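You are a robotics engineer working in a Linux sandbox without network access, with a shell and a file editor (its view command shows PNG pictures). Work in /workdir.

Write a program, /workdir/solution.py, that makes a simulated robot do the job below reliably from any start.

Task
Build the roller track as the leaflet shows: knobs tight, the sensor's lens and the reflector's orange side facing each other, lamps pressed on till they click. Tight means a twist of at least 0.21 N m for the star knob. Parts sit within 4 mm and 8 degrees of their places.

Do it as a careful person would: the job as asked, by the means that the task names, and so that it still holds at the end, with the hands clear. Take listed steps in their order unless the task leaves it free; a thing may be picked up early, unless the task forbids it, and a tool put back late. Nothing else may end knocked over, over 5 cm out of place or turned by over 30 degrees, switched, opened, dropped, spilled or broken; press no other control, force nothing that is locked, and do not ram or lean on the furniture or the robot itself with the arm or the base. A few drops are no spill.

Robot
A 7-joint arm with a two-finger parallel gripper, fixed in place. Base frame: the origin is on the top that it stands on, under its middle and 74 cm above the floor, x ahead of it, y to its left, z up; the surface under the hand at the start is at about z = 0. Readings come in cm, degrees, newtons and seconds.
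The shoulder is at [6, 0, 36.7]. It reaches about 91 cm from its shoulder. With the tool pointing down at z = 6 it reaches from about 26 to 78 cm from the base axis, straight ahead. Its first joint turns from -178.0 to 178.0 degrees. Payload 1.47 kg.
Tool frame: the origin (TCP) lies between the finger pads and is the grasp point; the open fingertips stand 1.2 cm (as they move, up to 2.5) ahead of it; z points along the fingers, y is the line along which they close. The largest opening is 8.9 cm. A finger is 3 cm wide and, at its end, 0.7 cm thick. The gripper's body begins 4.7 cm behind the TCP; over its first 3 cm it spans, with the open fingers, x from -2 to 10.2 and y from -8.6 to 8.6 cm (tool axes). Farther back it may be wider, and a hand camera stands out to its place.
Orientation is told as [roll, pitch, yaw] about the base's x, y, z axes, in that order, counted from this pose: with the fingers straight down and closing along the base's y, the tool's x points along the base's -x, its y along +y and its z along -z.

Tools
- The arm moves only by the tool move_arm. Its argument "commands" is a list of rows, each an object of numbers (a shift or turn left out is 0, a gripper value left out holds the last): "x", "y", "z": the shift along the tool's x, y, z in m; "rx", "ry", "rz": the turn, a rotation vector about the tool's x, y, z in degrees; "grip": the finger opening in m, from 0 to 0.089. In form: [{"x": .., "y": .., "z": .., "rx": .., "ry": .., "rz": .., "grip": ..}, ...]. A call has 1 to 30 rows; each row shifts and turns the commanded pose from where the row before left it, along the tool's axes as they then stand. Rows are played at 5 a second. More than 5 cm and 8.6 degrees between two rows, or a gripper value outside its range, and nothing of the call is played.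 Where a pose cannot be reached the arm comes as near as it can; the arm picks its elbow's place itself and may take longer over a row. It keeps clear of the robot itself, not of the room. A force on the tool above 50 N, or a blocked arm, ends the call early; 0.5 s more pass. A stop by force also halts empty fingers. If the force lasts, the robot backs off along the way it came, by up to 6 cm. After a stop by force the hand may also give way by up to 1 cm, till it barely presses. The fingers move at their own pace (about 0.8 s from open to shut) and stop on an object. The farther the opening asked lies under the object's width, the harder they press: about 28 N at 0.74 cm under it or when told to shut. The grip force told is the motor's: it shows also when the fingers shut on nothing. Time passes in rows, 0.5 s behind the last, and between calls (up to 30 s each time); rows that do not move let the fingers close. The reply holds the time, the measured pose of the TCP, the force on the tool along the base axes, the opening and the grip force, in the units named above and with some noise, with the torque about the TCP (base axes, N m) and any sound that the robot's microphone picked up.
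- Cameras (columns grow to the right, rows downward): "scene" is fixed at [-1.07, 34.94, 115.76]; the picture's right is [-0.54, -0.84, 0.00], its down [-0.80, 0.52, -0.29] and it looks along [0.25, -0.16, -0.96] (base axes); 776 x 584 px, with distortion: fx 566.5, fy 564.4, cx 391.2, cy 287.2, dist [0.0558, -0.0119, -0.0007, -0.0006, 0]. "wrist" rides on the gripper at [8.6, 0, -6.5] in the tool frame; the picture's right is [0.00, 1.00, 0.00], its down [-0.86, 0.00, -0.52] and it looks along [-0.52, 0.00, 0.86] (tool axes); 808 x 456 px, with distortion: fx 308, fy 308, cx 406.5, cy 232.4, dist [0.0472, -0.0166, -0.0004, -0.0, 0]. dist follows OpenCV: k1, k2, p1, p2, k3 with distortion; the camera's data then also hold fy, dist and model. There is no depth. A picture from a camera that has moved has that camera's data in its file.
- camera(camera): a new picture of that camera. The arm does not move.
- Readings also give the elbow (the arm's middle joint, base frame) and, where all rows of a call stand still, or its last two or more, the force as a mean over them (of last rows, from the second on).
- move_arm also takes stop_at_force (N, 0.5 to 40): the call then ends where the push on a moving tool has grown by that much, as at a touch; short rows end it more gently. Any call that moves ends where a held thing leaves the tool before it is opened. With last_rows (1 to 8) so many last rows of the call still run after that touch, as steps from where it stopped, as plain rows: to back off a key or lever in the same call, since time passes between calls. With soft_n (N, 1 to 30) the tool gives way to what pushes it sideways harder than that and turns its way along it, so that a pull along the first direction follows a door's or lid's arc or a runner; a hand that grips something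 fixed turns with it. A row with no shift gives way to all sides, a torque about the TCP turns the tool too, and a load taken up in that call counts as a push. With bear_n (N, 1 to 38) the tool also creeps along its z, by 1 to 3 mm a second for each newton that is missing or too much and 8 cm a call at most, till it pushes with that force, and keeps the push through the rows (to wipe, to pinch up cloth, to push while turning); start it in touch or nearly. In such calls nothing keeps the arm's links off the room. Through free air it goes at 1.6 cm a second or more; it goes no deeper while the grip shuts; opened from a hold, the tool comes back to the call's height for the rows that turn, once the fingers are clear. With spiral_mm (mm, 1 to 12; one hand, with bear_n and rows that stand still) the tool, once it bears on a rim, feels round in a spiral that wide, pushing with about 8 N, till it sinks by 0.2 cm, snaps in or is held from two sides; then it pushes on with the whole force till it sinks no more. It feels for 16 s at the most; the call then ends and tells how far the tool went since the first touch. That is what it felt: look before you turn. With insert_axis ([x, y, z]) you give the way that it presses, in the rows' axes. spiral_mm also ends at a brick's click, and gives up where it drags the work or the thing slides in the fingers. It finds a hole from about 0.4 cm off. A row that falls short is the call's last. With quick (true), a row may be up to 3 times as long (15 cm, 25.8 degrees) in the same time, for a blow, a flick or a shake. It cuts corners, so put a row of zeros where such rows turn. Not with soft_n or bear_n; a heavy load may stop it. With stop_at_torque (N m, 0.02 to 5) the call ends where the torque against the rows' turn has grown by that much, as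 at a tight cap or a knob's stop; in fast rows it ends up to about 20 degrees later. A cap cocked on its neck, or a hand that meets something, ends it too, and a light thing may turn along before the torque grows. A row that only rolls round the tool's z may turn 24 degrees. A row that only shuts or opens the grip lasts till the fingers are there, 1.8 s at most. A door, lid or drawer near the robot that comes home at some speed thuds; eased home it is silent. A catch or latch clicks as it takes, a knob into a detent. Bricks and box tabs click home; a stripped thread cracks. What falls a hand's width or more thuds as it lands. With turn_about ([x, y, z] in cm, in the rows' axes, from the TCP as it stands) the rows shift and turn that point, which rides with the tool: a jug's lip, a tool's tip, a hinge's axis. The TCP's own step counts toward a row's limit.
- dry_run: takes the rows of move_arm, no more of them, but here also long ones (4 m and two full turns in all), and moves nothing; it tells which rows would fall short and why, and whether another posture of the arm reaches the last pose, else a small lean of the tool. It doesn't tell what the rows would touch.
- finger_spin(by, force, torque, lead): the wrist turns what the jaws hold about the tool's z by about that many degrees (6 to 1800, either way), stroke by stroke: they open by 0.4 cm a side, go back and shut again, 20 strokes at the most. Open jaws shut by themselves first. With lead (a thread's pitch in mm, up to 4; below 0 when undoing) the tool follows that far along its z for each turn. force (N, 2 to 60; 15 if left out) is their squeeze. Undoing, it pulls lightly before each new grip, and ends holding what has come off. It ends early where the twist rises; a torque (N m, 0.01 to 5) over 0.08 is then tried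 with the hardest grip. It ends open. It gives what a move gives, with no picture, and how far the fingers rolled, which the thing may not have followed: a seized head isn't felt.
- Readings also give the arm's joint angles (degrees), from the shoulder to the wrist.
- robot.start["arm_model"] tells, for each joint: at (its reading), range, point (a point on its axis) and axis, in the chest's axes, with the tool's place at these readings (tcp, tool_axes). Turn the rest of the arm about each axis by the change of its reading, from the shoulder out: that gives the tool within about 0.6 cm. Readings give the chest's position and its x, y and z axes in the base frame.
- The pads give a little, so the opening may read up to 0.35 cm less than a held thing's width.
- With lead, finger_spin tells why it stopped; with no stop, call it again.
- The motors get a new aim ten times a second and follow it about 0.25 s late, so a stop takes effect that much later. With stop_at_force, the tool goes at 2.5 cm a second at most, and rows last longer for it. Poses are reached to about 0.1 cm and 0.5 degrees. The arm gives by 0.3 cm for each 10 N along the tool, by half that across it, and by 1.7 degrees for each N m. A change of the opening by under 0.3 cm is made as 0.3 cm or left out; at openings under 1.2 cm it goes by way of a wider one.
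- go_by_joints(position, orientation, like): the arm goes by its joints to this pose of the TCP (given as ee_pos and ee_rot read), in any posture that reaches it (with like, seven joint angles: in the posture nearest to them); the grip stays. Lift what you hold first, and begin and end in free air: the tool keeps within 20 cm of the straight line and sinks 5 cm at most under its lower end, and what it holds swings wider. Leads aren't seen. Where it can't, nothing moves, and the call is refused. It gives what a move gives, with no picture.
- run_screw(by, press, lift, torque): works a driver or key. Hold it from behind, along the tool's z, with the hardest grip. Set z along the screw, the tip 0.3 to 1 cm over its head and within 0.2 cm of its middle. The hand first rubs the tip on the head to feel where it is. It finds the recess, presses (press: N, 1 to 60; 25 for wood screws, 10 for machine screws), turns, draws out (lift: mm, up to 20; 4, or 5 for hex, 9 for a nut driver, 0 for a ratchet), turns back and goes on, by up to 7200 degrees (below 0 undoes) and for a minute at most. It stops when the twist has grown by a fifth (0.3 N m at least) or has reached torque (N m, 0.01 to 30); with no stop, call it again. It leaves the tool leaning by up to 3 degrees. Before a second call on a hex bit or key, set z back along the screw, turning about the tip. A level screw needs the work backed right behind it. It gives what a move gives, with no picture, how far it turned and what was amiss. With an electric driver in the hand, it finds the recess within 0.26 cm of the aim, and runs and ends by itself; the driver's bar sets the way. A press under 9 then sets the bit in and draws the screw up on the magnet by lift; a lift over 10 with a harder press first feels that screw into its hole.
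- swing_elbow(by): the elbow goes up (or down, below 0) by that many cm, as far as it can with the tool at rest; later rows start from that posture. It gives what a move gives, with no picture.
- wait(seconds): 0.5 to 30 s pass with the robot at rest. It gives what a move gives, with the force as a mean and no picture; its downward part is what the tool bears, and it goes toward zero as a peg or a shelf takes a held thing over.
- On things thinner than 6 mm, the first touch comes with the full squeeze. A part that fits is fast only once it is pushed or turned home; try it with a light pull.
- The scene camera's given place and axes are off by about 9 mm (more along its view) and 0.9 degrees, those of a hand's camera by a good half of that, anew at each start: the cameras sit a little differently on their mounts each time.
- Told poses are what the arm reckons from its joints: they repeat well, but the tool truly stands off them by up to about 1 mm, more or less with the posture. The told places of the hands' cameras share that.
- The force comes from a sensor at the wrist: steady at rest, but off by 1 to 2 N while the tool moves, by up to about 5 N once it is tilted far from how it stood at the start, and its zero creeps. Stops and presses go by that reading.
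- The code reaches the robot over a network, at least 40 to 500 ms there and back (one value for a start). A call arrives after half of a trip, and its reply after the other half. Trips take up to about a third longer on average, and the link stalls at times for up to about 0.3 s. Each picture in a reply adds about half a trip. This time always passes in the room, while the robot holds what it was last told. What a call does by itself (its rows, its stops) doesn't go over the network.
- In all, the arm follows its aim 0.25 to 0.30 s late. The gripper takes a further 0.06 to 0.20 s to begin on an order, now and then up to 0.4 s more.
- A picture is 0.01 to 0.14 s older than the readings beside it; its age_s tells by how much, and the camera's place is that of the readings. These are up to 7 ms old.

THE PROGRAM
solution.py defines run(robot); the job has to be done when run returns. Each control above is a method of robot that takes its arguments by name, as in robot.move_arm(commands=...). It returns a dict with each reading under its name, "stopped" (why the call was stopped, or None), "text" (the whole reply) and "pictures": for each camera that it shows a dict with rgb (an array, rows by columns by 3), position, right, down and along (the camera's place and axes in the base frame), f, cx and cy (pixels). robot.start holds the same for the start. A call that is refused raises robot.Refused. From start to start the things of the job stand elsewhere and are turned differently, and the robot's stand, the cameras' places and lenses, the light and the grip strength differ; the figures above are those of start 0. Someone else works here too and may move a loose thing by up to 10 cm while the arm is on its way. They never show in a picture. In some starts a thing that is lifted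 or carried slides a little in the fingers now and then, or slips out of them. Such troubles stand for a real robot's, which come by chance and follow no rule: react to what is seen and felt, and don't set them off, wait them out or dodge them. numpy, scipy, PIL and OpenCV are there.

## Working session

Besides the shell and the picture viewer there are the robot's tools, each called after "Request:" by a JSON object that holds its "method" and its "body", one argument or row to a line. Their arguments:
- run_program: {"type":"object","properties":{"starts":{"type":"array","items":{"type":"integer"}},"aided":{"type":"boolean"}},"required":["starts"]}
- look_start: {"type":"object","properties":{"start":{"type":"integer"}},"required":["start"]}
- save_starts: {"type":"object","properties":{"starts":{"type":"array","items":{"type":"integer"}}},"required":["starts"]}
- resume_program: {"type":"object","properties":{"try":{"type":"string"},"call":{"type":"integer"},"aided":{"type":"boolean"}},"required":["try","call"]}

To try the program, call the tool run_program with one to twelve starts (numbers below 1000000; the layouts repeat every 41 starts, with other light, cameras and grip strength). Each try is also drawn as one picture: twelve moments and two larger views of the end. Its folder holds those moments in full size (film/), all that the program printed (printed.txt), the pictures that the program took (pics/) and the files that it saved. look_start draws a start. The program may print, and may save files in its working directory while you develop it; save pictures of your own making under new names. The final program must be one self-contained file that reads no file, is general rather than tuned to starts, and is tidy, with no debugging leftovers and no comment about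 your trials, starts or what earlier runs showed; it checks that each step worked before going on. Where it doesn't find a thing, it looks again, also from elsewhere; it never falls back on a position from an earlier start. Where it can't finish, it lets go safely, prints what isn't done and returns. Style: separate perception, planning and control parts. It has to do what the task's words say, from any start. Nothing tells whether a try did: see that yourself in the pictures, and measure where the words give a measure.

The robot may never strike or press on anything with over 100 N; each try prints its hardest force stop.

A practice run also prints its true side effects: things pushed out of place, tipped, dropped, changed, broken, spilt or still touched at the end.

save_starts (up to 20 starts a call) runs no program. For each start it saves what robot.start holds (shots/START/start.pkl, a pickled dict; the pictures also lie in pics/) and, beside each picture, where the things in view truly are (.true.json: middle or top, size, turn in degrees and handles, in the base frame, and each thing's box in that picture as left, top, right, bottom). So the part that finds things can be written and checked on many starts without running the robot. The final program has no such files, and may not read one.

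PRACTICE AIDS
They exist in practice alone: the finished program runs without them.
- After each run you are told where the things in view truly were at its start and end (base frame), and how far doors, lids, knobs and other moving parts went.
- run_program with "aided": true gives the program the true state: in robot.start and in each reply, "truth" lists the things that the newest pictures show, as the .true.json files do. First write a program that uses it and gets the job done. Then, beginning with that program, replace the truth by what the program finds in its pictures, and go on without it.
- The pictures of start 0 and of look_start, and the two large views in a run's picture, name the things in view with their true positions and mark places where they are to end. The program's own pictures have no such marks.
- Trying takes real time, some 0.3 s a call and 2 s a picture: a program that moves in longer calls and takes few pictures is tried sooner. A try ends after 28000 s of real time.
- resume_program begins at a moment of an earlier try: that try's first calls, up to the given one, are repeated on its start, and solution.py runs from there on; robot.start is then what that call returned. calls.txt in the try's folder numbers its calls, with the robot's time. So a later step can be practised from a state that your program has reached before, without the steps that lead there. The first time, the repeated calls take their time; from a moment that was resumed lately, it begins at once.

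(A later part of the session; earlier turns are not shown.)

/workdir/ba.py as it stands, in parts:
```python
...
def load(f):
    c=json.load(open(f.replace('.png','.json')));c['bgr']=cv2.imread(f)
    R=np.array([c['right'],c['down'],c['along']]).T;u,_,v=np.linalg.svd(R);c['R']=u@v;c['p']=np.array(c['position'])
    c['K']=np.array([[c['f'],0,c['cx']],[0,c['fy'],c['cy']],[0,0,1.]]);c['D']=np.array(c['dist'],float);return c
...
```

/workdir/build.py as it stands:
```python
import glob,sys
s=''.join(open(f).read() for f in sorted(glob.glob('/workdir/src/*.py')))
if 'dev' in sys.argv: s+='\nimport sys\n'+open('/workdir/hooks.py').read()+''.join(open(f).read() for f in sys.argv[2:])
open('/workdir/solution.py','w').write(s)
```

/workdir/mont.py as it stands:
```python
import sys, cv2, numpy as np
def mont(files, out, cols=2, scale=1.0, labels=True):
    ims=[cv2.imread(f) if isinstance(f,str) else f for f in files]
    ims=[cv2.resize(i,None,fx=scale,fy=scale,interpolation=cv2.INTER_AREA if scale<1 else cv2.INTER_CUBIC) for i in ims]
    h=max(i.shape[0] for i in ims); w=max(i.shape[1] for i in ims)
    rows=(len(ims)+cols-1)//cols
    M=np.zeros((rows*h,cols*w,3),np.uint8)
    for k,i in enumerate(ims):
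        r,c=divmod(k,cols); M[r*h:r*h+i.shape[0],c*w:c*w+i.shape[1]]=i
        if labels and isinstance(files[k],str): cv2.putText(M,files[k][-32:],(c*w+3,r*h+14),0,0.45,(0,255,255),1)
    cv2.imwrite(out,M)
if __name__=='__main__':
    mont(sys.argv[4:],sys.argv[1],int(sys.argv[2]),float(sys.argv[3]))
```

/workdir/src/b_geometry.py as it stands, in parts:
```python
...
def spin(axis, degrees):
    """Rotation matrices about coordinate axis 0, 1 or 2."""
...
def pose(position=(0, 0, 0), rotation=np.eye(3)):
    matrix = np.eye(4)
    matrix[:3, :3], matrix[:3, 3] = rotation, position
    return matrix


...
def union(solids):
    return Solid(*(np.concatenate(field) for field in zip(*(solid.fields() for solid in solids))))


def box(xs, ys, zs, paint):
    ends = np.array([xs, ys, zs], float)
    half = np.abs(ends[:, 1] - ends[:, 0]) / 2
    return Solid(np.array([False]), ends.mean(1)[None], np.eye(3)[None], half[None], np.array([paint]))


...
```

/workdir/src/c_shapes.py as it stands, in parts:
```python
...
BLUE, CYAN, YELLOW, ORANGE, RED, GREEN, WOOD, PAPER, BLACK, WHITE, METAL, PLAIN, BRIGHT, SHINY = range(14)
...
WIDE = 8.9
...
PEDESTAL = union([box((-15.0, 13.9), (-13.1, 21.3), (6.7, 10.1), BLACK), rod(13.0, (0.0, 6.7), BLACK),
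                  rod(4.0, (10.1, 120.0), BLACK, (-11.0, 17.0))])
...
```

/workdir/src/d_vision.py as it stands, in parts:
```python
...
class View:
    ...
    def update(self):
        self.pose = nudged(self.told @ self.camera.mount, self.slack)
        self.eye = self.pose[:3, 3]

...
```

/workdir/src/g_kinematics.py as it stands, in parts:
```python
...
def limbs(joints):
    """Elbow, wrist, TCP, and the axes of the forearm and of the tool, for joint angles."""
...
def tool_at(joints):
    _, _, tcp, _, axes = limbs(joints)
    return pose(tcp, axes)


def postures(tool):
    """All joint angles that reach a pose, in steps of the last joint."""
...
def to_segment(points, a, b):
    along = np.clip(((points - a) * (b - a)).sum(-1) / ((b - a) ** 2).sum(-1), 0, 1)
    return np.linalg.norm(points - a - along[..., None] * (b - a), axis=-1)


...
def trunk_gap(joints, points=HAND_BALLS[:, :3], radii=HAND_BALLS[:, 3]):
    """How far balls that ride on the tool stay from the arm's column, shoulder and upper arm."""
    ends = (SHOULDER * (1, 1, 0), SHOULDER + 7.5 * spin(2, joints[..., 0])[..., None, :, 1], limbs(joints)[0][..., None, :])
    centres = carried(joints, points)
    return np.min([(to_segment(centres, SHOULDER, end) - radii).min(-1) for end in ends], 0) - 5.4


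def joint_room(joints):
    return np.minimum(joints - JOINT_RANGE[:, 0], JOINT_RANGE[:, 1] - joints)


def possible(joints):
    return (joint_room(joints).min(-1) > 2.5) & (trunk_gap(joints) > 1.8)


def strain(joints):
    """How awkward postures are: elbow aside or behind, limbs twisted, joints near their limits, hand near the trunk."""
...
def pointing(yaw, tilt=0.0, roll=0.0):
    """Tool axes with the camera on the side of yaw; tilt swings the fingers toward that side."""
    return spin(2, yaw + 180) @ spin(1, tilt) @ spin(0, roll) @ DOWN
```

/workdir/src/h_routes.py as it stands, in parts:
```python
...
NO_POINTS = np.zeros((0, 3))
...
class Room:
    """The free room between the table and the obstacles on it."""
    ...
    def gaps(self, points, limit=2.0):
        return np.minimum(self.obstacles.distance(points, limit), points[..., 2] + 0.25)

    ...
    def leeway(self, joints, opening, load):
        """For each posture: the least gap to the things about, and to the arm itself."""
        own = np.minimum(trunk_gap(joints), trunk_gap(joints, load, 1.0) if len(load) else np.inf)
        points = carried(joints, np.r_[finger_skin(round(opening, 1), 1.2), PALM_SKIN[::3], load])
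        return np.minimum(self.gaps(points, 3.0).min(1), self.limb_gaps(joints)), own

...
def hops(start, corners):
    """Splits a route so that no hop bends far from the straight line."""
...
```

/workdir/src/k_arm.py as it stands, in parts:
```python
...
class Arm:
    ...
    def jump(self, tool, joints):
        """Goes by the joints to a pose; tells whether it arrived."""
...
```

```bash
cd /workdir && cat v/ref.py; head -c 1500 runs/020_start0/calls.txt; echo; grep -c REFUSED runs/020_*/log.txt; ls runs/020_start0; grep -h -m3 REFUSED runs/020_start0/log.txt
```

```text
from dev import *
def feats(a,b):
    line=np.linspace(a,b,41);tcp=limbs(line)[2];ch=np.linspace(tcp[0],tcp[-1],41)
    o=postures(tool_at(b));near=np.abs(o-b).max(1).min() if len(o) else None
    return f'{a.round().astype(int)} {b.round().astype(int)} tcp {tcp[0].round()} {tcp[-1].round()} stray {to_segment(tcp,tcp[0],tcp[-1]+1e-6).max():.1f} sink {min(tcp[0,2],tcp[-1,2])-tcp[:,2].min():.1f} trunk {trunk_gap(line).min():.1f} room {joint_room(line).min():.0f} lean {angle_between(tool_at(b)[:3,2],-Z):.0f}'
for run,call,st in (('020_start0',303,11),('020_start1',296,10),('020_start3',None,10)):
    d,sc=loadstate(run,call,'advance');pl=Planner(sc);m=pl.next_move(STEPS[st])
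    if st==11: q0=d['joints'];cs=Room(sc.obstacles()).route(q0,m.pick.empty_joints,m.pick.opening)
    else: q0=m.pick.loaded_joints;cs=Room(sc.obstacles(m.part)).route(q0,m.drop.loaded_joints,.3,apply(inverse(m.grip.tool),RAIL.points[::3]))
    hs=hops(q0,cs);print(run,'stuck at',loadstate(run,call and call+10,'setback')[0]['joints'].round())
    for a,b in zip([q0]+hs,hs): print('  ',feats(a,b))
1 0.1 s camera
2 1.1 s move_arm
3 3.3 s go_by_joints
4 5.6 s go_by_joints
5 5.6 s camera
6 7.0 s go_by_joints
7 7.0 s camera
8 8.6 s go_by_joints
9 8.6 s camera
10 9.9 s go_by_joints
11 9.9 s camera
12 11.5 s go_by_joints
13 11.5 s camera
14 13.0 s go_by_joints
15 13.1 s camera
16 14.5 s go_by_joints
17 14.6 s camera
18 16.7 s go_by_joints
19 16.8 s camera
20 18.9 s go_by_joints
21 18.9 s camera
22 20.3 s go_by_joints
23 20.4 s camera
24 21.6 s go_by_joints
25 21.7 s camera
26 23.9 s go_by_joints
27 24.0 s camera
28 25.3 s move_arm
29 27.7 s go_by_joints
30 29.4 s go_by_joints
31 31.8 s go_by_joints
32 31.9 s camera
33 35.2 s go_by_joints
34 35.2 s camera
35 37.8 s go_by_joints
36 37.9 s camera
37 40.5 s go_by_joints
38 40.5 s camera
39 71.3 s move_arm
40 74.3 s go_by_joints
41 74.4 s camera
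42 76.1 s go_by_joints
43 76.1 s camera
44 79.0 s go_by_joints
45 79.0 s camera
46 80.7 s move_arm
47 82.2 s go_by_joints
48 84.3 s go_by_joints
49 85.8 s go_by_joints
50 87.9 s go_by_joints
51 88.0 s camera
52 90.2 s go_by_joints
53 90.2 s camera
54 92.5 s go_by_joints
55 92.6 s camera
56 94.9 s go_by_joints
57 96.4 s go_by_joints
58 98.0 s go_by_joints
59 98.1 s camera
60 100.0 s go_by_joints
61 101.9 s go_by_joints
62 102.0 s camera
63 113.6 s move_arm
64 115.5 s go_by_joints
65 117.8 s go_by_joints
66 119.4 s go_by_joints
67 121.6 s go_by_joints
68 121.7 s camera
69 127.0 s move_arm
70 128.2 s move_arm
71 132.3 s move_arm
72 135.0 s go_by_joints
73 135.1 s camera
74 137.0 s move_arm
7
runs/020_start0/log.txt:54
runs/020_start1/log.txt:60
runs/020_start3/log.txt:60
runs/020_start8/log.txt:28
calls.txt
film
film.png
log.txt
pics
printed.txt
solution.py
state
   564 #307     REFUSED go_by_joints it found no way there; nothing moved
   564 #308     REFUSED go_by_joints it found no way there; nothing moved
   564 #309     REFUSED go_by_joints it found no way there; nothing moved
```

```bash
cd /workdir && ./py -c "
import pickle
s=pickle.load(open('shots/0/start.pkl','rb'))
for j in s['arm_model']['joints'] if 'joints' in s['arm_model'] else s['arm_model']: print(j)
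print(s['arm_model'].keys() if hasattr(s['arm_model'],'keys') else '')
"; cat py; cat v/all.sh; cat v/plan.py; tail -30 runs/020_start8/log.txt | cut -c1-260
```

```text
at
range
point
axis
slides
tcp
tool_axes
dict_keys(['at', 'range', 'point', 'axis', 'slides', 'tcp', 'tool_axes'])
#!/bin/bash
cd /workdir; PYTHONPATH=$PYTHONPATH:/workdir OMP_NUM_THREADS=1 OPENBLAS_NUM_THREADS=1 exec python3 "$@"
./py $1 1 3 4 5 6 8 > v/o1 2>&1 & ./py $1 9 12 19 22 26 28 > v/o2 2>&1; wait; cat v/o1 v/o2
from dev import *
RT=[];K={k.name:k for k in KINDS}
def scene_of(n):
    F,(L,R,B),parts=pickle.load(open(f'v/det{n}.pkl','rb'));sc=Scene(F)
    sc.furniture=union([FRAME.at(F),PEDESTAL,LEAFLET.at(L),RACK.at(R),BOARD.at(B)]);sc.rack=R
    sc.parts=[Part(K[a],P,s) for a,P,s in parts];return sc
def lean(T): return int(round(angle_between(T[:3,2],-Z)))
def show(m,t):
    return f"{m.part.kind.name[:4]}{'>'+m.step.name[-1] if m.step else '_park'}[{lean(m.pick.tool)},{lean(m.drop.tool)} c{m.grip.cost+m.pick.cost+m.drop.cost:.0f}{' side' if len(m.pick.loaded)>2 else ''}{'' if t<3 else ' %.0fs'%t}]"
if __name__=='__main__':
  for n in map(int,sys.argv[1:]):
    sc=scene_of(n);pl=Planner(sc);t0=time.time();out=[];q=np.array([92.6,-41.9,-60.5,118.0,-35.7,86.4,-137.9])
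    def do(m,t):
        global q
        s=show(m,time.time()-t)
        if Room(sc.obstacles()).route(q,m.pick.empty_joints,m.pick.opening) is None: s+='!NOROUTE1';RT.append((sc.obstacles().fields(),q,m.pick.empty_joints,m.pick.opening,NO_POINTS))
        if Room(sc.obstacles(m.part)).route(m.pick.loaded_joints,m.drop.loaded_joints,m.grip.width,apply(inverse(m.grip.tool),m.part.kind.points[::4])) is None: s+='!NOROUTE2';RT.append((sc.obstacles(m.part).fields(),m.pick.loaded_joints,m.drop.loaded_joints,m.grip.width,apply(inverse(m.grip.tool),m.part.kind.points[::4])))
        q=m.drop.empty_joints;m.part.pose=m.drop.place;m.part.step=m.step
        if not m.step or m.grip.cost+m.pick.cost+m.drop.cost>7 or '!' in s or 'side' in s or 's]' in s: out.append(s)
    for p in pl.in_the_way():
        t=time.time();m=pl.put_aside(p) or pl.make_room(p)
        if m: do(m,t)
        else: out.append('**STUCK '+p.kind.name)
    out.append(f'({time.time()-t0:.0f}s)|')
    for st in STEPS:
        for k in range(5):
            t=time.time();m=pl.next_move(st)
            if not m: pickle.dump(([(p.kind.name,p.pose,p.step and STEPS.index(p.step)) for p in sc.parts],STEPS.index(st)),open(f"v/st{n}.pkl","wb"));out.append(f'**NONE {st.name} {time.time()-t:.0f}s');break
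            do(m,t)
            if m.step: break
            if k==1: pickle.dump(([(p.kind.name,p.pose,p.step and STEPS.index(p.step)) for p in sc.parts],STEPS.index(st)),open(f"v/st{n}.pkl","wb"))
    print(n,' '.join(out),f'{time.time()-t0:.0f}s',flush=True)
    pickle.dump(RT,open(f'v/rt{sys.argv[1]}.pkl','wb'))
  2060 #770        move_arm {'stop_at_force': 7} [ 18.58 -27.99   3.37] w 3.72 F [-0.7, -0.4, 0.7] stopped in row 7: the force on the tool changed by as much as was asked; the commanded pos [] [] 
  2060 #770    lowered, above 0.31
  2066 #773    refit leave red lamp score 0.49 moved [0.06 0.35] 
  2066 #773  ADVANCE red lamp
  2066 #773   MOVE red lamp at [ 20.1 -28.    1.8] -> red lamp lean 0,0 cost 0.0,0.0,0.0 op 5.5,5.5 ways 2
  2071 #777    refit approach red lamp score 0.72 moved [0.09 0.77] 
  2078 #779    grasped w 3.72
  2085 #783    held score 0.66 shift [-0.02 -0.02 -0.03] turn [-0.   -2.32 -0.  ] 
  2085 #783    frame [ 0.    0.01 -0.  ] [-0.   -0.   -0.01]
  2088 #785    held score 0.7 shift [ 0.05 -0.01 -0.08] turn [ 0.04 -0.42  0.  ] 
  2088 #785    frame [ 0.02  0.01 -0.  ] [-0. -0. -0.]
  2091 #787    held score 0.67 shift [ 0.01  0.   -0.02] turn [-0.03 -0.1  -0.  ] 
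  2091 #787    frame [ 0.01 -0.01  0.  ] [-0.   -0.   -0.01]
  2095 #789        move_arm {'stop_at_force': 7} [13.58  5.91 17.99] w 3.72 F [-2.1, 0.0, 1.1] stopped in row 12: the force on the tool changed by as much as was asked; the commanded po [] [] 
  2095 #789    lowered, above 0.12
  2113 #790        move_arm {'bear_n': 25, 'spiral_mm': 3} [13.77  6.06 17.88] w 3.72 F [-11.9, -3.4, 9.9] None [] [] ool's z of: [180.0, -220.0] the tool went since the first touch: [0.16, 0.13, -0.06] chest position: [-0.01, -0.01, 36.71] chest axes: [[1.0, 
  2116 #791        move_arm {'stop_at_force': np.float64(16.9)} [14.2   6.1  18.89] w 3.72 F [-0.6, -0.2, 0.3] None ['heard: pop'] [] 
  2120 #793    held score 0.71 shift [-0.05 -0.   -0.02] turn [ 0.04 -2.43  0.  ] 
  2120 #793    frame [ 0.03 -0.   -0.  ] [-0.   -0.   -0.01]
  2123 #795    held score 0.71 shift [-0.02 -0.    0.02] turn [ 0.03 -0.    0.  ] 
  2123 #795    frame [-0.01 -0.   -0.  ] [-0.    0.   -0.02]
  2126 #797    held score 0.65 shift [-0. -0.  0.] turn [0.04 0.02 0.  ] 
  2126 #797    frame [ 0.02 -0.01  0.  ] [-0.01  0.   -0.01]
  2130 #799        move_arm {'stop_at_force': 7} [13.64  5.96 18.1 ] w 3.72 F [-1.6, -0.2, 1.7] stopped in row 11: the force on the tool changed by as much as was asked; the commanded po [] [] 
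  2130 #799    lowered, above 0.23
  2148 #800        move_arm {'bear_n': 25, 'spiral_mm': 3} [13.61  5.86 18.04] w 3.72 F [-1.5, 0.7, 7.4] None [] [] ol's z of: [180.0, -220.0] the tool went since the first touch: [-0.05, -0.11, -0.02] chest position: [-0.0, -0.01, 36.71] chest axes: [[1.0, 0.
  2157 #804    refit leave red lamp score 0.71 moved [0.1  0.32] 
  2157 #804   look_again [] [0. 0. 6.]
  2179 #819    search 5 views cpu 0.66 []  []
  2198 #822  END frame [32.53 19.    0.01] 0.02
```

```bash
cd /workdir && ./py -c "
import pickle
s=pickle.load(open('shots/0/start.pkl','rb'))
print(s['arm_model']['range'])
"; grep -n -B6 -A3 "green lamp score" runs/020_start8/log.txt | tail -22 | cut -c1-400; cat runs/020_start8/printed.txt | tail -20
mkdir -p probes; cat > probes/p_hops.py <<'EOF'

def run(robot):
    rng=np.random.default_rng(int(abs(robot.start['pictures']['scene']['position'][0])*1000)%100000)
    arm=Arm(robot);out=[]
    ob=union([box((-70,70),(-80,80),(0,13),PLAIN),box((48,90),(-40,60),(0,29),PLAIN),PEDESTAL]);room=Room(ob)
    while len(out)<900:
        mode=rng.random()
        if mode<.5:
            az=rng.uniform(-80,80);r=rng.choice([rng.uniform(18,30),rng.uniform(25,62)]);z=rng.uniform(17,38)
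            T=pose(spin(2,az)@X*r+z*Z,pointing(rng.uniform(-180,180),rng.normal(0,20),rng.normal(0,10)))
            o=postures(T)
            if not len(o): continue
            o=o[possible(o)]
            if not len(o): continue
            o=o[strain(o)<rng.choice([6,12,25])]
            if not len(o): continue
            b=o[rng.integers(len(o))]
            if rng.random()<.6: b=arm.joints+(b-arm.joints)*rng.uniform(.3,1)
        else:
            b=arm.joints+rng.normal(0,rng.choice([10,25]),7)
            if not possible(b) or strain(b)>22: continue
        a=arm.joints;line=np.linspace(a,b,30);gaps,own=room.leeway(line,WIDE,NO_POINTS)
        if gaps[3:].min()<1 or own[3:].min()<1.5 or not possible(b): continue
        tcp=limbs(line)[2]
        if to_segment(tcp,tcp[0],tcp[-1]).max()>rng.choice([8,8,14,24]): continue
        t=arm.reply['t'];arm.refusal=None;ok=arm.jump(tool_at(b),b)
        out.append(dict(a=a,b=b,c=arm.joints,ok=ok,refusal=arm.refusal,stopped=arm.stopped,dt=arm.reply['t']-t,tool=arm.tool,text=arm.reply['text'] if len(out)<3 or arm.stopped else ''))
        if len(out)%20==0: pickle.dump(out,open('hops.pkl','wb'))
    pickle.dump(out,open('hops.pkl','wb'))
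EOF
python3 build.py dev probes/p_hops.py
```

```text
[[-175.0, 175.0], [-116.0, 118.0], [-175.0, 175.0], [-3.0, 181.0], [-175.0, 175.0], [-95.0, 178.0], [-175.0, 175.0]]
437-  1976 #727    held score 0.74 shift [ 0.01 -0.01  0.01] turn [-0.01  0.73 -0.02] 
438-  1980 #729    held score 0.77 shift [ 0.   -0.   -0.01] turn [ 0.01 -0.22  0.  ] 
439-  1984 #731        move_arm {'stop_at_force': 7} [ 18.67 -28.05   3.36] w 3.67 F [-0.5, -0.1, 1.5] stopped in row 9: the force on the tool changed by as much as was asked; the commanded pos [] [] 
440-  1984 #731    lowered, above -0.02
441:  1989 #734    refit leave green lamp score 0.76 moved [0.09 0.28] 
442-  1989 #734  ADVANCE green lamp
443-  1989 #734   MOVE green lamp at [ 19.9 -28.1   2. ] -> green lamp lean 0,0 cost 0.0,0.0,0.0 op 5.5,5.5 ways 2
444:  1994 #738    refit approach green lamp score 0.79 moved [0.08 0.37] 
445-  2002 #740    grasped w 3.67
446-  2010 #744    held score 0.67 shift [-0.09 -0.01  0.12] turn [ 0.02 -0.26  0.  ] 
447-  2010 #744    frame [ 0.02 -0.02 -0.  ] [-0.01 -0.   -0.  ]
--
449-  2013 #746    frame [ 0.02 -0.01 -0.  ] [-0.01 -0.   -0.01]
450-  2016 #748    held score 0.58 shift [-0.   -0.01  0.  ] turn [0.   0.03 0.  ] 
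451-  2016 #748    frame [ 0.02 -0.01  0.  ] [ 0.   -0.01  0.  ]
452-  2020 #750        move_arm {'stop_at_force': 7} [13.79  6.07 15.04] w 3.67 F [-0.7, -0.1, 0.3] stopped in row 10: the force on the tool changed by as much as was asked; the commanded po [] [] 
453-  2020 #750    lowered, above 0.49
454-  2023 #751        move_arm {'bear_n': 25, 'spiral_mm': 3} [13.67  6.   14.43] w 3.67 F [-1.1, -0.1, 1.2] stopped in row 2: it sank and bears again, or is held from two sides; the commanded pose i ['heard: snap'] [] .01, 36.71] chest axes: [[1.0, 0.0, 0.0], [0.0, 1.0, 0.0], [0.0, 0.0, 1.0]] heard: snap stopped in row 2: it sank and bears again, or is held from two sides; the commanded pose is 
455:  2029 #754    refit leave green lamp score 0.54 moved [0.04 0.54] 
456-  2029 #754  ADVANCE red lamp
457-  2029 #754   MOVE red lamp at [ -8.2 -51.8   1.9] -> [ 20. -28.   0.] lean 40,50 cost 0.3,3.6,5.4 op 5.5,5.5 ways 2
458-  2035 #758    refit approach red lamp score 0.75 moved [0.16 0.92] 
Looking again: the steel roller slipped out of the fingers.
Looking again: the guide rail slipped out of the fingers.
Looking again: the star knob slipped out of the fingers.
Looking again: the arm did not get through.
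Looking again: the arm did not get through.
Looking again: the arm did not get through.
Looking again: the arm did not get through.
Looking again: the arm did not get through.
Looking again: the arm did not get through.
Looking again: the arm did not get through.
Looking again: the arm did not get through.
Looking again: the arm did not get through.
The roller track is built.
```

Request:
{"method": "run_program", "body": {
  "starts": [0,1,2,3],
  "aided": true
}}

```text
start 0: the program ran to its end; ended at 1723 s after 901 calls; force stops 5, the hardest at 53 N; side effects: none; picture: runs/021_start0/film.png
truly, at the start (base frame, cm): steel roller middle [21.5, 42.9, 1.2], turned 27.0 degrees; steel roller middle [32.1, 51.7, 2.4], turned -5.0 degrees; steel roller middle [40.5, 51.0, 2.4], turned -5.0 degrees; steel roller middle [44.7, 50.6, 2.4], turned -5.0 degrees; steel roller middle [53.0, 49.8, 2.4], turned -5.0 degrees; steel roller middle [57.2, 49.5, 2.4], turned -5.0 degrees; brake roller middle [36.3, 51.3, 2.4], turned -5.0 degrees; brake roller middle [48.8, 50.2, 2.4], turned -5.0 degrees; end stop middle [60.6, 49.2, 4.3], turned -5.0 degrees; guide rail middle [35.5, -11.7, 1.2], turned 0.0 degrees; guide rail middle [34.1, -18.2, 1.2], turned 1.0 degrees; parcel sensor middle [20.2, -33.4, 5.2], turned -61.0 degrees; reflector middle [28.4, -28.3, 5.2], turned 174.0 degrees; star knob middle [38.9, -31.0, 2.7], turned -119.0 degrees; star knob middle [14.6, -25.6, 2.7], turned 64.0 degrees; star knob middle [57.5, -13.9, 1.5], turned -133.0 degrees
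truly, at the end (base frame, cm): steel roller middle [21.5, 42.9, 1.2], turned 27.0 degrees; steel roller middle [32.1, 51.7, 2.4], turned -5.0 degrees; steel roller middle [40.5, 51.0, 2.4], turned -5.0 degrees; steel roller middle [44.7, 50.6, 2.4], turned -5.0 degrees; steel roller middle [53.0, 49.8, 2.4], turned -5.0 degrees; steel roller middle [57.2, 49.5, 2.4], turned -5.0 degrees; brake roller middle [36.3, 51.3, 2.4], turned -5.0 degrees; brake roller middle [48.8, 50.2, 2.4], turned -5.0 degrees; end stop middle [60.6, 49.2, 4.3], turned -5.0 degrees; guide rail middle [35.5, -11.7, 1.2], turned 0.0 degrees; guide rail middle [34.1, -18.2, 1.2], turned 1.0 degrees; parcel sensor middle [20.2, -33.4, 5.2], turned -61.0 degrees; reflector middle [28.4, -28.3, 5.2], turned 174.0 degrees; star knob middle [38.9, -31.0, 2.7], turned -119.0 degrees; star knob middle [14.6, -25.6, 2.7], turned 64.0 degrees; star knob middle [57.5, -13.9, 1.5], turned -133.0 degrees

start 1: the program ran to its end; ended at 1738 s after 901 calls; force stops 14, the hardest at 72 N; side effects: none; picture: runs/021_start1/film.png
truly, at the start (base frame, cm): steel roller middle [19.8, 44.5, 2.4], turned 3.0 degrees; steel roller middle [24.0, 44.7, 2.4], turned 3.0 degrees; steel roller middle [9.5, 43.8, 1.2], turned 158.0 degrees; steel roller middle [36.6, 45.3, 2.4], turned 3.0 degrees; steel roller middle [45.0, 45.7, 2.4], turned 3.0 degrees; steel roller middle [59.5, 48.2, 1.2], turned 12.0 degrees; brake roller middle [13.8, 29.4, 1.4], turned -97.0 degrees; brake roller middle [40.8, 45.5, 2.4], turned 3.0 degrees; end stop middle [52.6, 46.1, 4.3], turned 3.0 degrees; guide rail middle [29.7, -17.2, 1.2], turned 2.0 degrees; guide rail middle [35.5,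 -22.9, 1.2], turned 0.0 degrees; parcel sensor middle [17.3, -37.7, 1.0], turned -62.0 degrees; reflector middle [41.6, -42.6, 4.0], turned 20.0 degrees; star knob middle [47.2, -43.8, 1.5], turned -47.0 degrees; star knob middle [36.5, -45.8, 1.5], turned 118.0 degrees; star knob middle [47.0, -1.3, 1.5], turned 87.0 degrees
truly, at the end (base frame, cm): steel roller middle [19.8, 44.5, 2.4], turned 3.0 degrees; steel roller middle [24.0, 44.7, 2.4], turned 3.0 degrees; steel roller middle [9.5, 43.8, 1.2], turned 158.0 degrees; steel roller middle [36.6, 45.3, 2.4], turned 3.0 degrees; steel roller middle [45.0, 45.7, 2.4], turned 3.0 degrees; steel roller middle [59.5, 48.2, 1.2], turned 12.0 degrees; brake roller middle [13.8, 29.4, 1.4], turned -97.0 degrees; brake roller middle [40.8, 45.5, 2.4], turned 3.0 degrees; end stop middle [52.6, 46.1, 4.3], turned 3.0 degrees; guide rail middle [29.7, -17.2, 1.2], turned 2.0 degrees; guide rail middle [35.5, -22.9, 1.2], turned 0.0 degrees; parcel sensor middle [17.3, -37.7, 1.0], turned -62.0 degrees; reflector middle [41.6, -42.6, 4.0], turned 20.0 degrees; star knob middle [47.2, -43.8, 1.5], turned -47.0 degrees; star knob middle [36.5, -45.8, 1.5], turned 118.0 degrees; star knob middle [47.0, -1.3, 1.5], turned 87.0 degrees

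start 2: the program ran to its end; ended at 1638 s after 901 calls; force stops 0; side effects: none; picture: runs/021_start2/film.png
truly, at the start (base frame, cm): steel roller middle [10.1, 43.0, 1.2], turned 178.0 degrees; steel roller middle [25.9, 43.1, 2.4], turned 3.0 degrees; steel roller middle [34.3, 43.5, 2.4], turned 3.0 degrees; steel roller middle [38.5, 43.8, 2.4], turned 3.0 degrees; steel roller middle [46.9, 44.2, 2.4], turned 3.0 degrees; steel roller middle [51.1, 44.4, 2.4], turned 3.0 degrees; brake roller middle [30.1, 43.3, 2.4], turned 3.0 degrees; brake roller middle [42.7, 44.0, 2.4], turned 3.0 degrees; end stop middle [54.5, 44.6, 4.3], turned 3.0 degrees; guide rail middle [36.6, -17.2, 1.2], turned -1.0 degrees; guide rail middle [35.5, -22.9, 1.2], turned 0.0 degrees; parcel sensor middle [16.0, -35.3, 4.0], turned -98.0 degrees; reflector middle [28.2, -31.3, 5.2], turned 87.0 degrees; star knob middle [44.5, -44.5, 1.5], turned 151.0 degrees; star knob middle [35.6, -42.5, 1.5], turned 128.0 degrees; star knob middle [47.2, -3.6, 1.5], turned -7.0 degrees
truly, at the end (base frame, cm): steel roller middle [10.1, 43.0, 1.2], turned 178.0 degrees; steel roller middle [25.9, 43.1, 2.4], turned 3.0 degrees; steel roller middle [34.3, 43.5, 2.4], turned 3.0 degrees; steel roller middle [38.5, 43.8, 2.4], turned 3.0 degrees; steel roller middle [46.9, 44.2, 2.4], turned 3.0 degrees; steel roller middle [51.1, 44.4, 2.4], turned 3.0 degrees; brake roller middle [30.1, 43.3, 2.4], turned 3.0 degrees; brake roller middle [42.7, 44.0, 2.4], turned 3.0 degrees; end stop middle [54.5, 44.6, 4.3], turned 3.0 degrees; guide rail middle [36.6, -17.2, 1.2], turned -1.0 degrees; guide rail middle [35.5, -22.9, 1.2], turned 0.0 degrees; parcel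 sensor middle [16.0, -35.3, 4.0], turned -98.0 degrees; reflector middle [28.2, -31.3, 5.2], turned 87.0 degrees; star knob middle [44.5, -44.5, 1.5], turned 151.0 degrees; star knob middle [35.6, -42.5, 1.5], turned 128.0 degrees; star knob middle [47.2, -3.6, 1.5], turned -7.0 degrees

start 3: the program ran to its end; ended at 1917 s after 901 calls; force stops 14, the hardest at 72 N; side effects: none; picture: runs/021_start3/film.png
truly, at the start (base frame, cm): steel roller middle [16.3, 40.1, 2.4], turned 3.0 degrees; steel roller middle [20.5, 40.3, 2.4], turned 3.0 degrees; steel roller middle [28.9, 40.7, 2.4], turned 3.0 degrees; steel roller middle [55.6, 39.3, 1.2], turned 0.0 degrees; steel roller middle [41.4, 41.3, 2.4], turned 3.0 degrees; steel roller middle [45.6, 41.5, 2.4], turned 3.0 degrees; brake roller middle [24.7, 40.5, 2.4], turned 3.0 degrees; brake roller middle [4.8, 38.1, 1.3], turned 9.0 degrees; end stop middle [49.0, 41.6, 4.3], turned 3.0 degrees; guide rail middle [36.4, -21.4, 1.2], turned 1.0 degrees; guide rail middle [36.9, -28.7, 1.2], turned 2.0 degrees; parcel sensor middle [20.2, -46.5, 4.0], turned -111.0 degrees; reflector middle [38.5, -39.7, 5.2], turned -114.0 degrees; star knob middle [32.2, -47.6, 1.5], turned 142.0 degrees; star knob middle [33.6, -14.7, 1.5], turned -126.0 degrees; star knob middle [9.6, -32.0, 1.5], turned 140.0 degrees
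truly, at the end (base frame, cm): steel roller middle [16.3, 40.1, 2.4], turned 3.0 degrees; steel roller middle [20.5, 40.3, 2.4], turned 3.0 degrees; steel roller middle [28.9, 40.7, 2.4], turned 3.0 degrees; steel roller middle [55.6, 39.3, 1.2], turned 0.0 degrees; steel roller middle [41.4, 41.3, 2.4], turned 3.0 degrees; steel roller middle [45.6, 41.5, 2.4], turned 3.0 degrees; brake roller middle [24.7, 40.5, 2.4], turned 3.0 degrees; brake roller middle [4.8, 38.1, 1.3], turned 9.0 degrees; end stop middle [49.0, 41.6, 4.3], turned 3.0 degrees; guide rail middle [36.4, -21.4, 1.2], turned 1.0 degrees; guide rail middle [36.9, -28.7, 1.2], turned 2.0 degrees; parcel sensor middle [20.2, -46.5, 4.0], turned -111.0 degrees; reflector middle [38.5, -39.7, 5.2], turned -114.0 degrees; star knob middle [32.2, -47.6, 1.5], turned 142.0 degrees; star knob middle [33.6, -14.7, 1.5], turned -126.0 degrees; star knob middle [9.6, -32.0, 1.5], turned 140.0 degrees
```

```bash
cd /workdir && cat > v/hops.py <<'EOF'
from dev import *
H=[]
for s in range(4):
    for h in pickle.load(open(f'runs/021_start{s}/hops.pkl','rb')): h['s']=s;H.append(h)
def feats(h):
    a,b=h['a'],h['b'];line=np.linspace(a,b,41);tcp=limbs(line)[2]
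    return dict(stray=to_segment(tcp,tcp[0],tcp[-1]+1e-6).max(),sink=min(tcp[0,2],tcp[-1,2])-tcp[:,2].min(),trunk=trunk_gap(line).min(),tb=trunk_gap(b),room=joint_room(b).min(),jr=int(joint_room(b).argmin()),dq=np.abs(a-b).max(),off=np.abs(h['c']-b).max())
for h in H: h.update(feats(h))
if __name__=='__main__':
    print(len(H),'refused',sum(bool(h['refusal']) for h in H),'stopped',sum(bool(h['stopped']) for h in H),collections.Counter(h['refusal'] for h in H),collections.Counter(str(h['stopped'])[:60] for h in H))
    ok=[h for h in H if h['ok']];print('off percentiles',np.percentile([h['off'] for h in ok],[50,75,90,95,98,99,100]))
    def row(h): return f"s{h['s']} {h['a'].round().astype(int)} {h['b'].round().astype(int)} {h['c'].round().astype(int) if not h['refusal'] else ''} tcp {tool_at(h['b'])[:3,3].round()} st {h['stray']:.0f} sk {h['sink']:.0f} tr {h['trunk']:.1f} {h['tb']:.1f} room {h['room']:.0f}/J{h['jr']+1} dq {h['dq']:.0f}"
    print('STOPPED');[print(row(h),h['tool'][:3,3].round(),str(h['stopped'])[:50]) for h in H if h['stopped']][:0]
    print(H[0]['text'])
EOF
./py v/hops.py | cut -c1-250
```

```text
3600 refused 75 stopped 36 Counter({None: 3525, 'it found no way there; nothing moved': 75}) Counter({'None': 3564, 'the force on the tool passed its limit at 50 N (the readings': 21, 'the force on the tool passed its limit at 72 N (the readings': 2,
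off percentiles [  1.89   3.61   6.03   9.05  26.47  62.35 295.16]
STOPPED
s0 [-82  64  86  82 146   2 -65] [-60  38  87 100  53  -9 -24] [-82  55  82  88 138   5 -59] tcp [76.  6. 55.] st 3 sk 0 tr 25.0 26.1 room 80/J2 dq 94 [ 74. -27.  47.] the force on the tool passed its limit at 53 N (th
s0 [-82  55  82  88 138   5 -59] [-74  62  95 113 141   0 -78] [-83  56  84  93 137   6 -60] tcp [66. 10. 41.] st 3 sk 0 tr 24.4 24.4 room 34/J5 dq 25 [ 73. -23.  45.] the force on the tool passed its limit at 50 N (th
s0 [-30  50  92 107  62  11 105] [-41  52  80  99  54   0  91] [-40  53  85 102  59  -3  87] tcp [75. 24. 43.] st 2 sk 0 tr 27.2 27.2 room 66/J2 dq 14 [71. 29. 43.] the force on the tool passed its limit at 50 N (th
s0 [-30  32  57  94  38 -72  49] [ 11   8   8 112  22  -8  41] [-21  24  45 101  35 -56  47] tcp [72. 17. 51.] st 6 sk 0 tr 19.1 26.7 room 69/J4 dq 65 [74.  2. 62.] the force on the tool passed its limit at 50 N (th
s0 [ 35  17 -15  90 -54 -64 -17] [-46  27  47 117 -28 -21 -51] [-27  21  32 115 -30 -30 -45] tcp [74.  4. 41.] st 8 sk 0 tr 19.6 25.0 room 64/J4 dq 81 [74. 11. 47.] the force on the tool passed its limit at 50 N (th
s1 [109 -43 -95 102  -5 -43 -70] [113 -52 -91 101   4 -34 -59] [109 -48 -89 102   1 -38 -61] tcp [ 76. -12.  64.] st 0 sk 0 tr 22.2 23.4 room 61/J6 dq 11 [ 74. -13.  68.] the force on the tool passed its limit at 54 N (th
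s1 [   8   81 -104  105  -51  -56  -83] [  14   71 -101   65  -40  -49  -74] [  11   74 -100   83  -44  -54  -81] tcp [ 83. -18.  52.] st 4 sk 0 tr 20.4 21.2 room 46/J6 dq 40 [ 74. -34.  44.] the force on the tool passed its limit at 66 N (th
s1 [  -9   31  -75   86 -126  -16  -70] [  -7   40  -20   77 -104   37  -59] [  -7   38  -34   80 -106   25  -64] tcp [ 76. -37.  43.] st 6 sk 0 tr 23.2 30.2 room 71/J5 dq 55 [ 70. -46.  45.] the force on the tool passed its limit at 50 N (th
s1 [  -7   38  -34   80 -106   25  -64] [-14  34 -25  69 -89  10 -72] [-15  34 -29  78 -95   7 -68] tcp [ 75. -41.  54.] st 1 sk 0 tr 27.5 27.5 room 72/J4 dq 17 [ 71. -44.  45.] the arm was blocked (hand on something outside); t
s1 [-92  12  96 112 -45  81 -33] [-52  26  71  97  39  15 -22] [-58  22  74 101  29  25 -23] tcp [75. 12. 55.] st 8 sk 1 tr 28.0 29.2 room 84/J4 dq 84 [72. 13. 52.] the force on the tool passed its limit at 50 N (th
s1 [ 56  28 -70 103  46  44 -84] [ 62  15 -61 111 -31   3 -49] [ 61  19 -65 110  -6  16 -59] tcp [73.  9. 47.] st 4 sk 0 tr 28.0 28.0 room 70/J4 dq 78 [72. -1. 44.] the force on the tool passed its limit at 50 N (th
s1 [  44   46  -95   62 -157   76 -104] [  48   54  -76  102 -154   84  -92] [  47   50  -87   84 -155   80  -98] tcp [75. -7. 63.] st 3 sk 0 tr 32.6 32.9 room 21/J5 dq 39 [71. -1. 83.] the force on the tool passed its limit at 50 N (th
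s1 [  47   50  -87   84 -155   80  -98] [  61   57  -83   93 -162   60  -83] [  52   50  -91   88 -157   76  -95] tcp [79.  9. 63.] st 1 sk 0 tr 31.5 31.5 room 13/J5 dq 20 [71. -1. 81.] the force on the tool passed its limit at 65 N (th
s1 [ 24  -6 -38  79 -58  12  -4] [ 18  21  -2  78 -98   9  -9] [ 23   8 -22  78 -79  12  -7] tcp [78. 25. 59.] st 5 sk 0 tr 27.1 27.1 room 77/J5 dq 40 [74.  5. 78.] the force on the tool passed its limit at 72 N (th
s1 [ 23   5 -21  88 -80   1   8] [ 24  13 -21  76 -80  -2   3] [ 24   9 -21  82 -82  -1   7] tcp [75. 16. 74.] st 0 sk 0 tr 26.3 26.3 room 79/J4 dq 12 [74. 13. 73.] the force on the tool passed its limit at 50 N (th
s1 [ 110  -26 -104   87   24   39  -26] [ 116  -39 -113   96   86  -20   10] [106 -27 -99  93  34  28 -24] tcp [ 72. -24.  38.] st 8 sk 0 tr 23.7 23.7 room 59/J1 dq 62 [74. -2. 60.] the force on the tool passed its limit at 64 N (th
s1 [-49  32  81 102  28  32  44] [-58  18  59  84  28  37  41] [-54  21  69  94  31  34  40] tcp [75. -3. 61.] st 3 sk 0 tr 31.1 31.5 room 87/J4 dq 22 [72. 13. 54.] the force on the tool passed its limit at 50 N (th
s1 [-54  21  69  94  31  34  40] [-48  23  57  92  31  31  28] [-52  18  65  98  34  28  33] tcp [75.  7. 51.] st 0 sk 0 tr 30.9 30.9 room 89/J4 dq 12 [73. 12. 53.] the force on the tool passed its limit at 63 N (th
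s1 [-22  55 -34  24   0  81 -51] [-47  -4  81 109  24  45   4] [-31  34  -2  57  12  64 -35] tcp [51. 37. 45.] st 17 sk 0 tr 32.1 32.1 room 72/J4 dq 114 [ 69. -36.  46.] the force on the tool passed its limit at 50 N (th
s1 [-54  34  11  54  19  52 -35] [-42  43  17  45  34  50 -32] [-47  40  18  48  26  51 -32] tcp [ 77. -35.  56.] st 1 sk 0 tr 32.3 32.3 room 48/J4 dq 15 [ 73. -41.  55.] the force on the tool passed its limit at 50 N (th
s3 [-24  45  54  86 -72 -47 -79] [ -39   45   36   77 -101  -36  -70] [-35  43  42  85 -88 -40 -76] tcp [77.  4. 46.] st 2 sk 0 tr 20.9 21.5 room 59/J6 dq 30 [73. 16. 51.] the force on the tool passed its limit at 58 N (th
s3 [-63  58  61  71 -97 -54 -47] [-22  28  13  95 -17 -53 -53] [-48  44  42  85 -63 -56 -52] tcp [77. -8. 64.] st 5 sk 1 tr 19.7 21.0 room 42/J6 dq 80 [74. -6. 61.] the force on the tool passed its limit at 72 N (th
s3 [-48  44  42  85 -63 -56 -52] [ 24   9 -16 122 -41 -12 -48] [-48  41  40  88 -61 -55 -52] tcp [68. 18. 41.] st 7 sk 0 tr 20.2 25.9 room 59/J4 dq 72 [74. -6. 61.] the force on the tool passed its limit at 57 N (th
s3 [ 44   2 -48  98  34   9  96] [ 50  18 -44  93  31  39  -2] [ 43   4 -44  98  33  14  74] tcp [72. 15. 46.] st 2 sk 0 tr 28.6 31.6 room 88/J4 dq 98 [73. -1. 63.] the force on the tool passed its limit at 50 N (th
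s3 [ 91  -3 -38  98 155   7  32] [ 48  18 -38  91  51 -22  -8] [  6  15  22  87  67 -31 -33] tcp [75.  7. 69.] st 7 sk 4 tr 24.4 24.4 room 73/J6 dq 104 [74. 11. 67.] the force on the tool passed its limit at 50 N (th
s3 [  6  15  22  87  67 -31 -33] [  2  24   1  82  78 -57 -37] [  6  15  20  88  68 -34 -33] tcp [ 67. -21.  63.] st 3 sk 0 tr 19.9 19.9 room 38/J6 dq 26 [74.  8. 67.] the force on the tool passed its limit at 50 N (th
s3 [ 7  8 -3 91 30 80 88] [ -5  21   0  59  24  65 106] [ -2  16   0  70  26  70 101] tcp [74.  2. 62.] st 2 sk 0 tr 33.1 33.1 room 62/J4 dq 33 [70.  7. 56.] the force on the tool passed its limit at 50 N (th
s3 [  28   15  -89   67 -134  -52  -55] [  69   33  -76   70 -125   -8  -72] [  41   16  -61   74 -124  -18  -82] tcp [74. 25. 66.] st 8 sk 0 tr 19.2 24.2 room 50/J5 dq 44 [74. -1. 68.] the force on the tool passed its limit at 50 N (th
s3 [  41   16  -61   74 -124  -18  -82] [  27    1  -93   51 -136   -3  -50] [  43   14  -60   76 -125  -14  -83] tcp [ 33. -43. 104.] st 9 sk 0 tr 23.0 24.6 room 39/J5 dq 32 [73. -1. 69.] the held thing left the tool; the commanded pose i
s3 [  43   14  -60   76 -125  -14  -83] [ 68  17 -91  98 -77  27 -76] [  46   14  -62   80 -121  -11  -80] tcp [ 67. -22.  65.] st 3 sk 0 tr 23.4 29.7 room 83/J4 dq 48 [74. -0. 67.] the force on the tool passed its limit at 56 N (th
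s3 [  46   14  -62   80 -121  -11  -80] [  66   42  -76   92 -124  -22  -76] [  46   13  -60   82 -122  -10  -81] tcp [71. 12. 38.] st 3 sk 0 tr 22.5 22.5 room 51/J5 dq 28 [74.  1. 66.] the force on the tool passed its limit at 50 N (th
s3 [  46   13  -60   82 -122  -10  -81] [  47   20  -55   73 -142   -9  -74] [  52   13  -64   84 -124   -5  -86] tcp [76.  9. 65.] st 0 sk 0 tr 23.7 23.7 room 33/J5 dq 19 [74.  2. 66.] the force on the tool passed its limit at 62 N (th
s3 [  52   13  -64   84 -124   -5  -86] [  52   45  -49   70 -112   -2 -115] [  51   12  -60   84 -129   -3  -84] tcp [80. 30. 44.] st 3 sk 0 tr 24.6 25.4 room 60/J7 dq 32 [74.  2. 66.] the force on the tool passed its limit at 50 N (th
s3 [  51   12  -60   84 -129   -3  -84] [  57   10  -67   82 -133    5  -72] [  53   10  -62   83 -131    1  -79] tcp [73. -2. 73.] st 0 sk 0 tr 24.8 25.7 room 42/J5 dq 12 [73.  0. 70.] the held thing left the tool; the commanded pose i
s3 [ -8  -1   7  86 -99  16 -72] [   0   17    6   95 -105    5  -74] [ -7   2   7  88 -99  14 -74] tcp [77. 11. 47.] st 2 sk 0 tr 26.5 26.5 room 70/J5 dq 18 [72.  2. 73.] the force on the tool passed its limit at 50 N (th
s3 [  76   42 -160  123  -54  -48  -71] [ 60  53 -99  94 -76 -38 -88] [  62   51 -104   97  -75  -37  -88] tcp [75.  4. 51.] st 7 sk 0 tr 21.1 21.9 room 57/J6 dq 61 [73.  1. 55.] the force on the tool passed its limit at 50 N (th
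t: 3.4
ee_pos: [30.13, 51.81, 36.71]
ee_rot: [-2.2, -5.6, 44.1]
wrist_force: [0.3, -0.1, -0.2]
moment: [0.0, 0.05, 0.01]
width: 8.88
gripper_force: 0.1
joint angles: [15.2, 28.8, 66.0, 90.9, -32.2, 75.1, -138.4]
elbow: [20.2, 8.79, 61.31]
chest position: [-0.01, 0.01, 36.7]
chest axes: [[1.0, 0.0, 0.0], [0.0, 1.0, 0.0], [0.0, 0.0, 1.0]]
```

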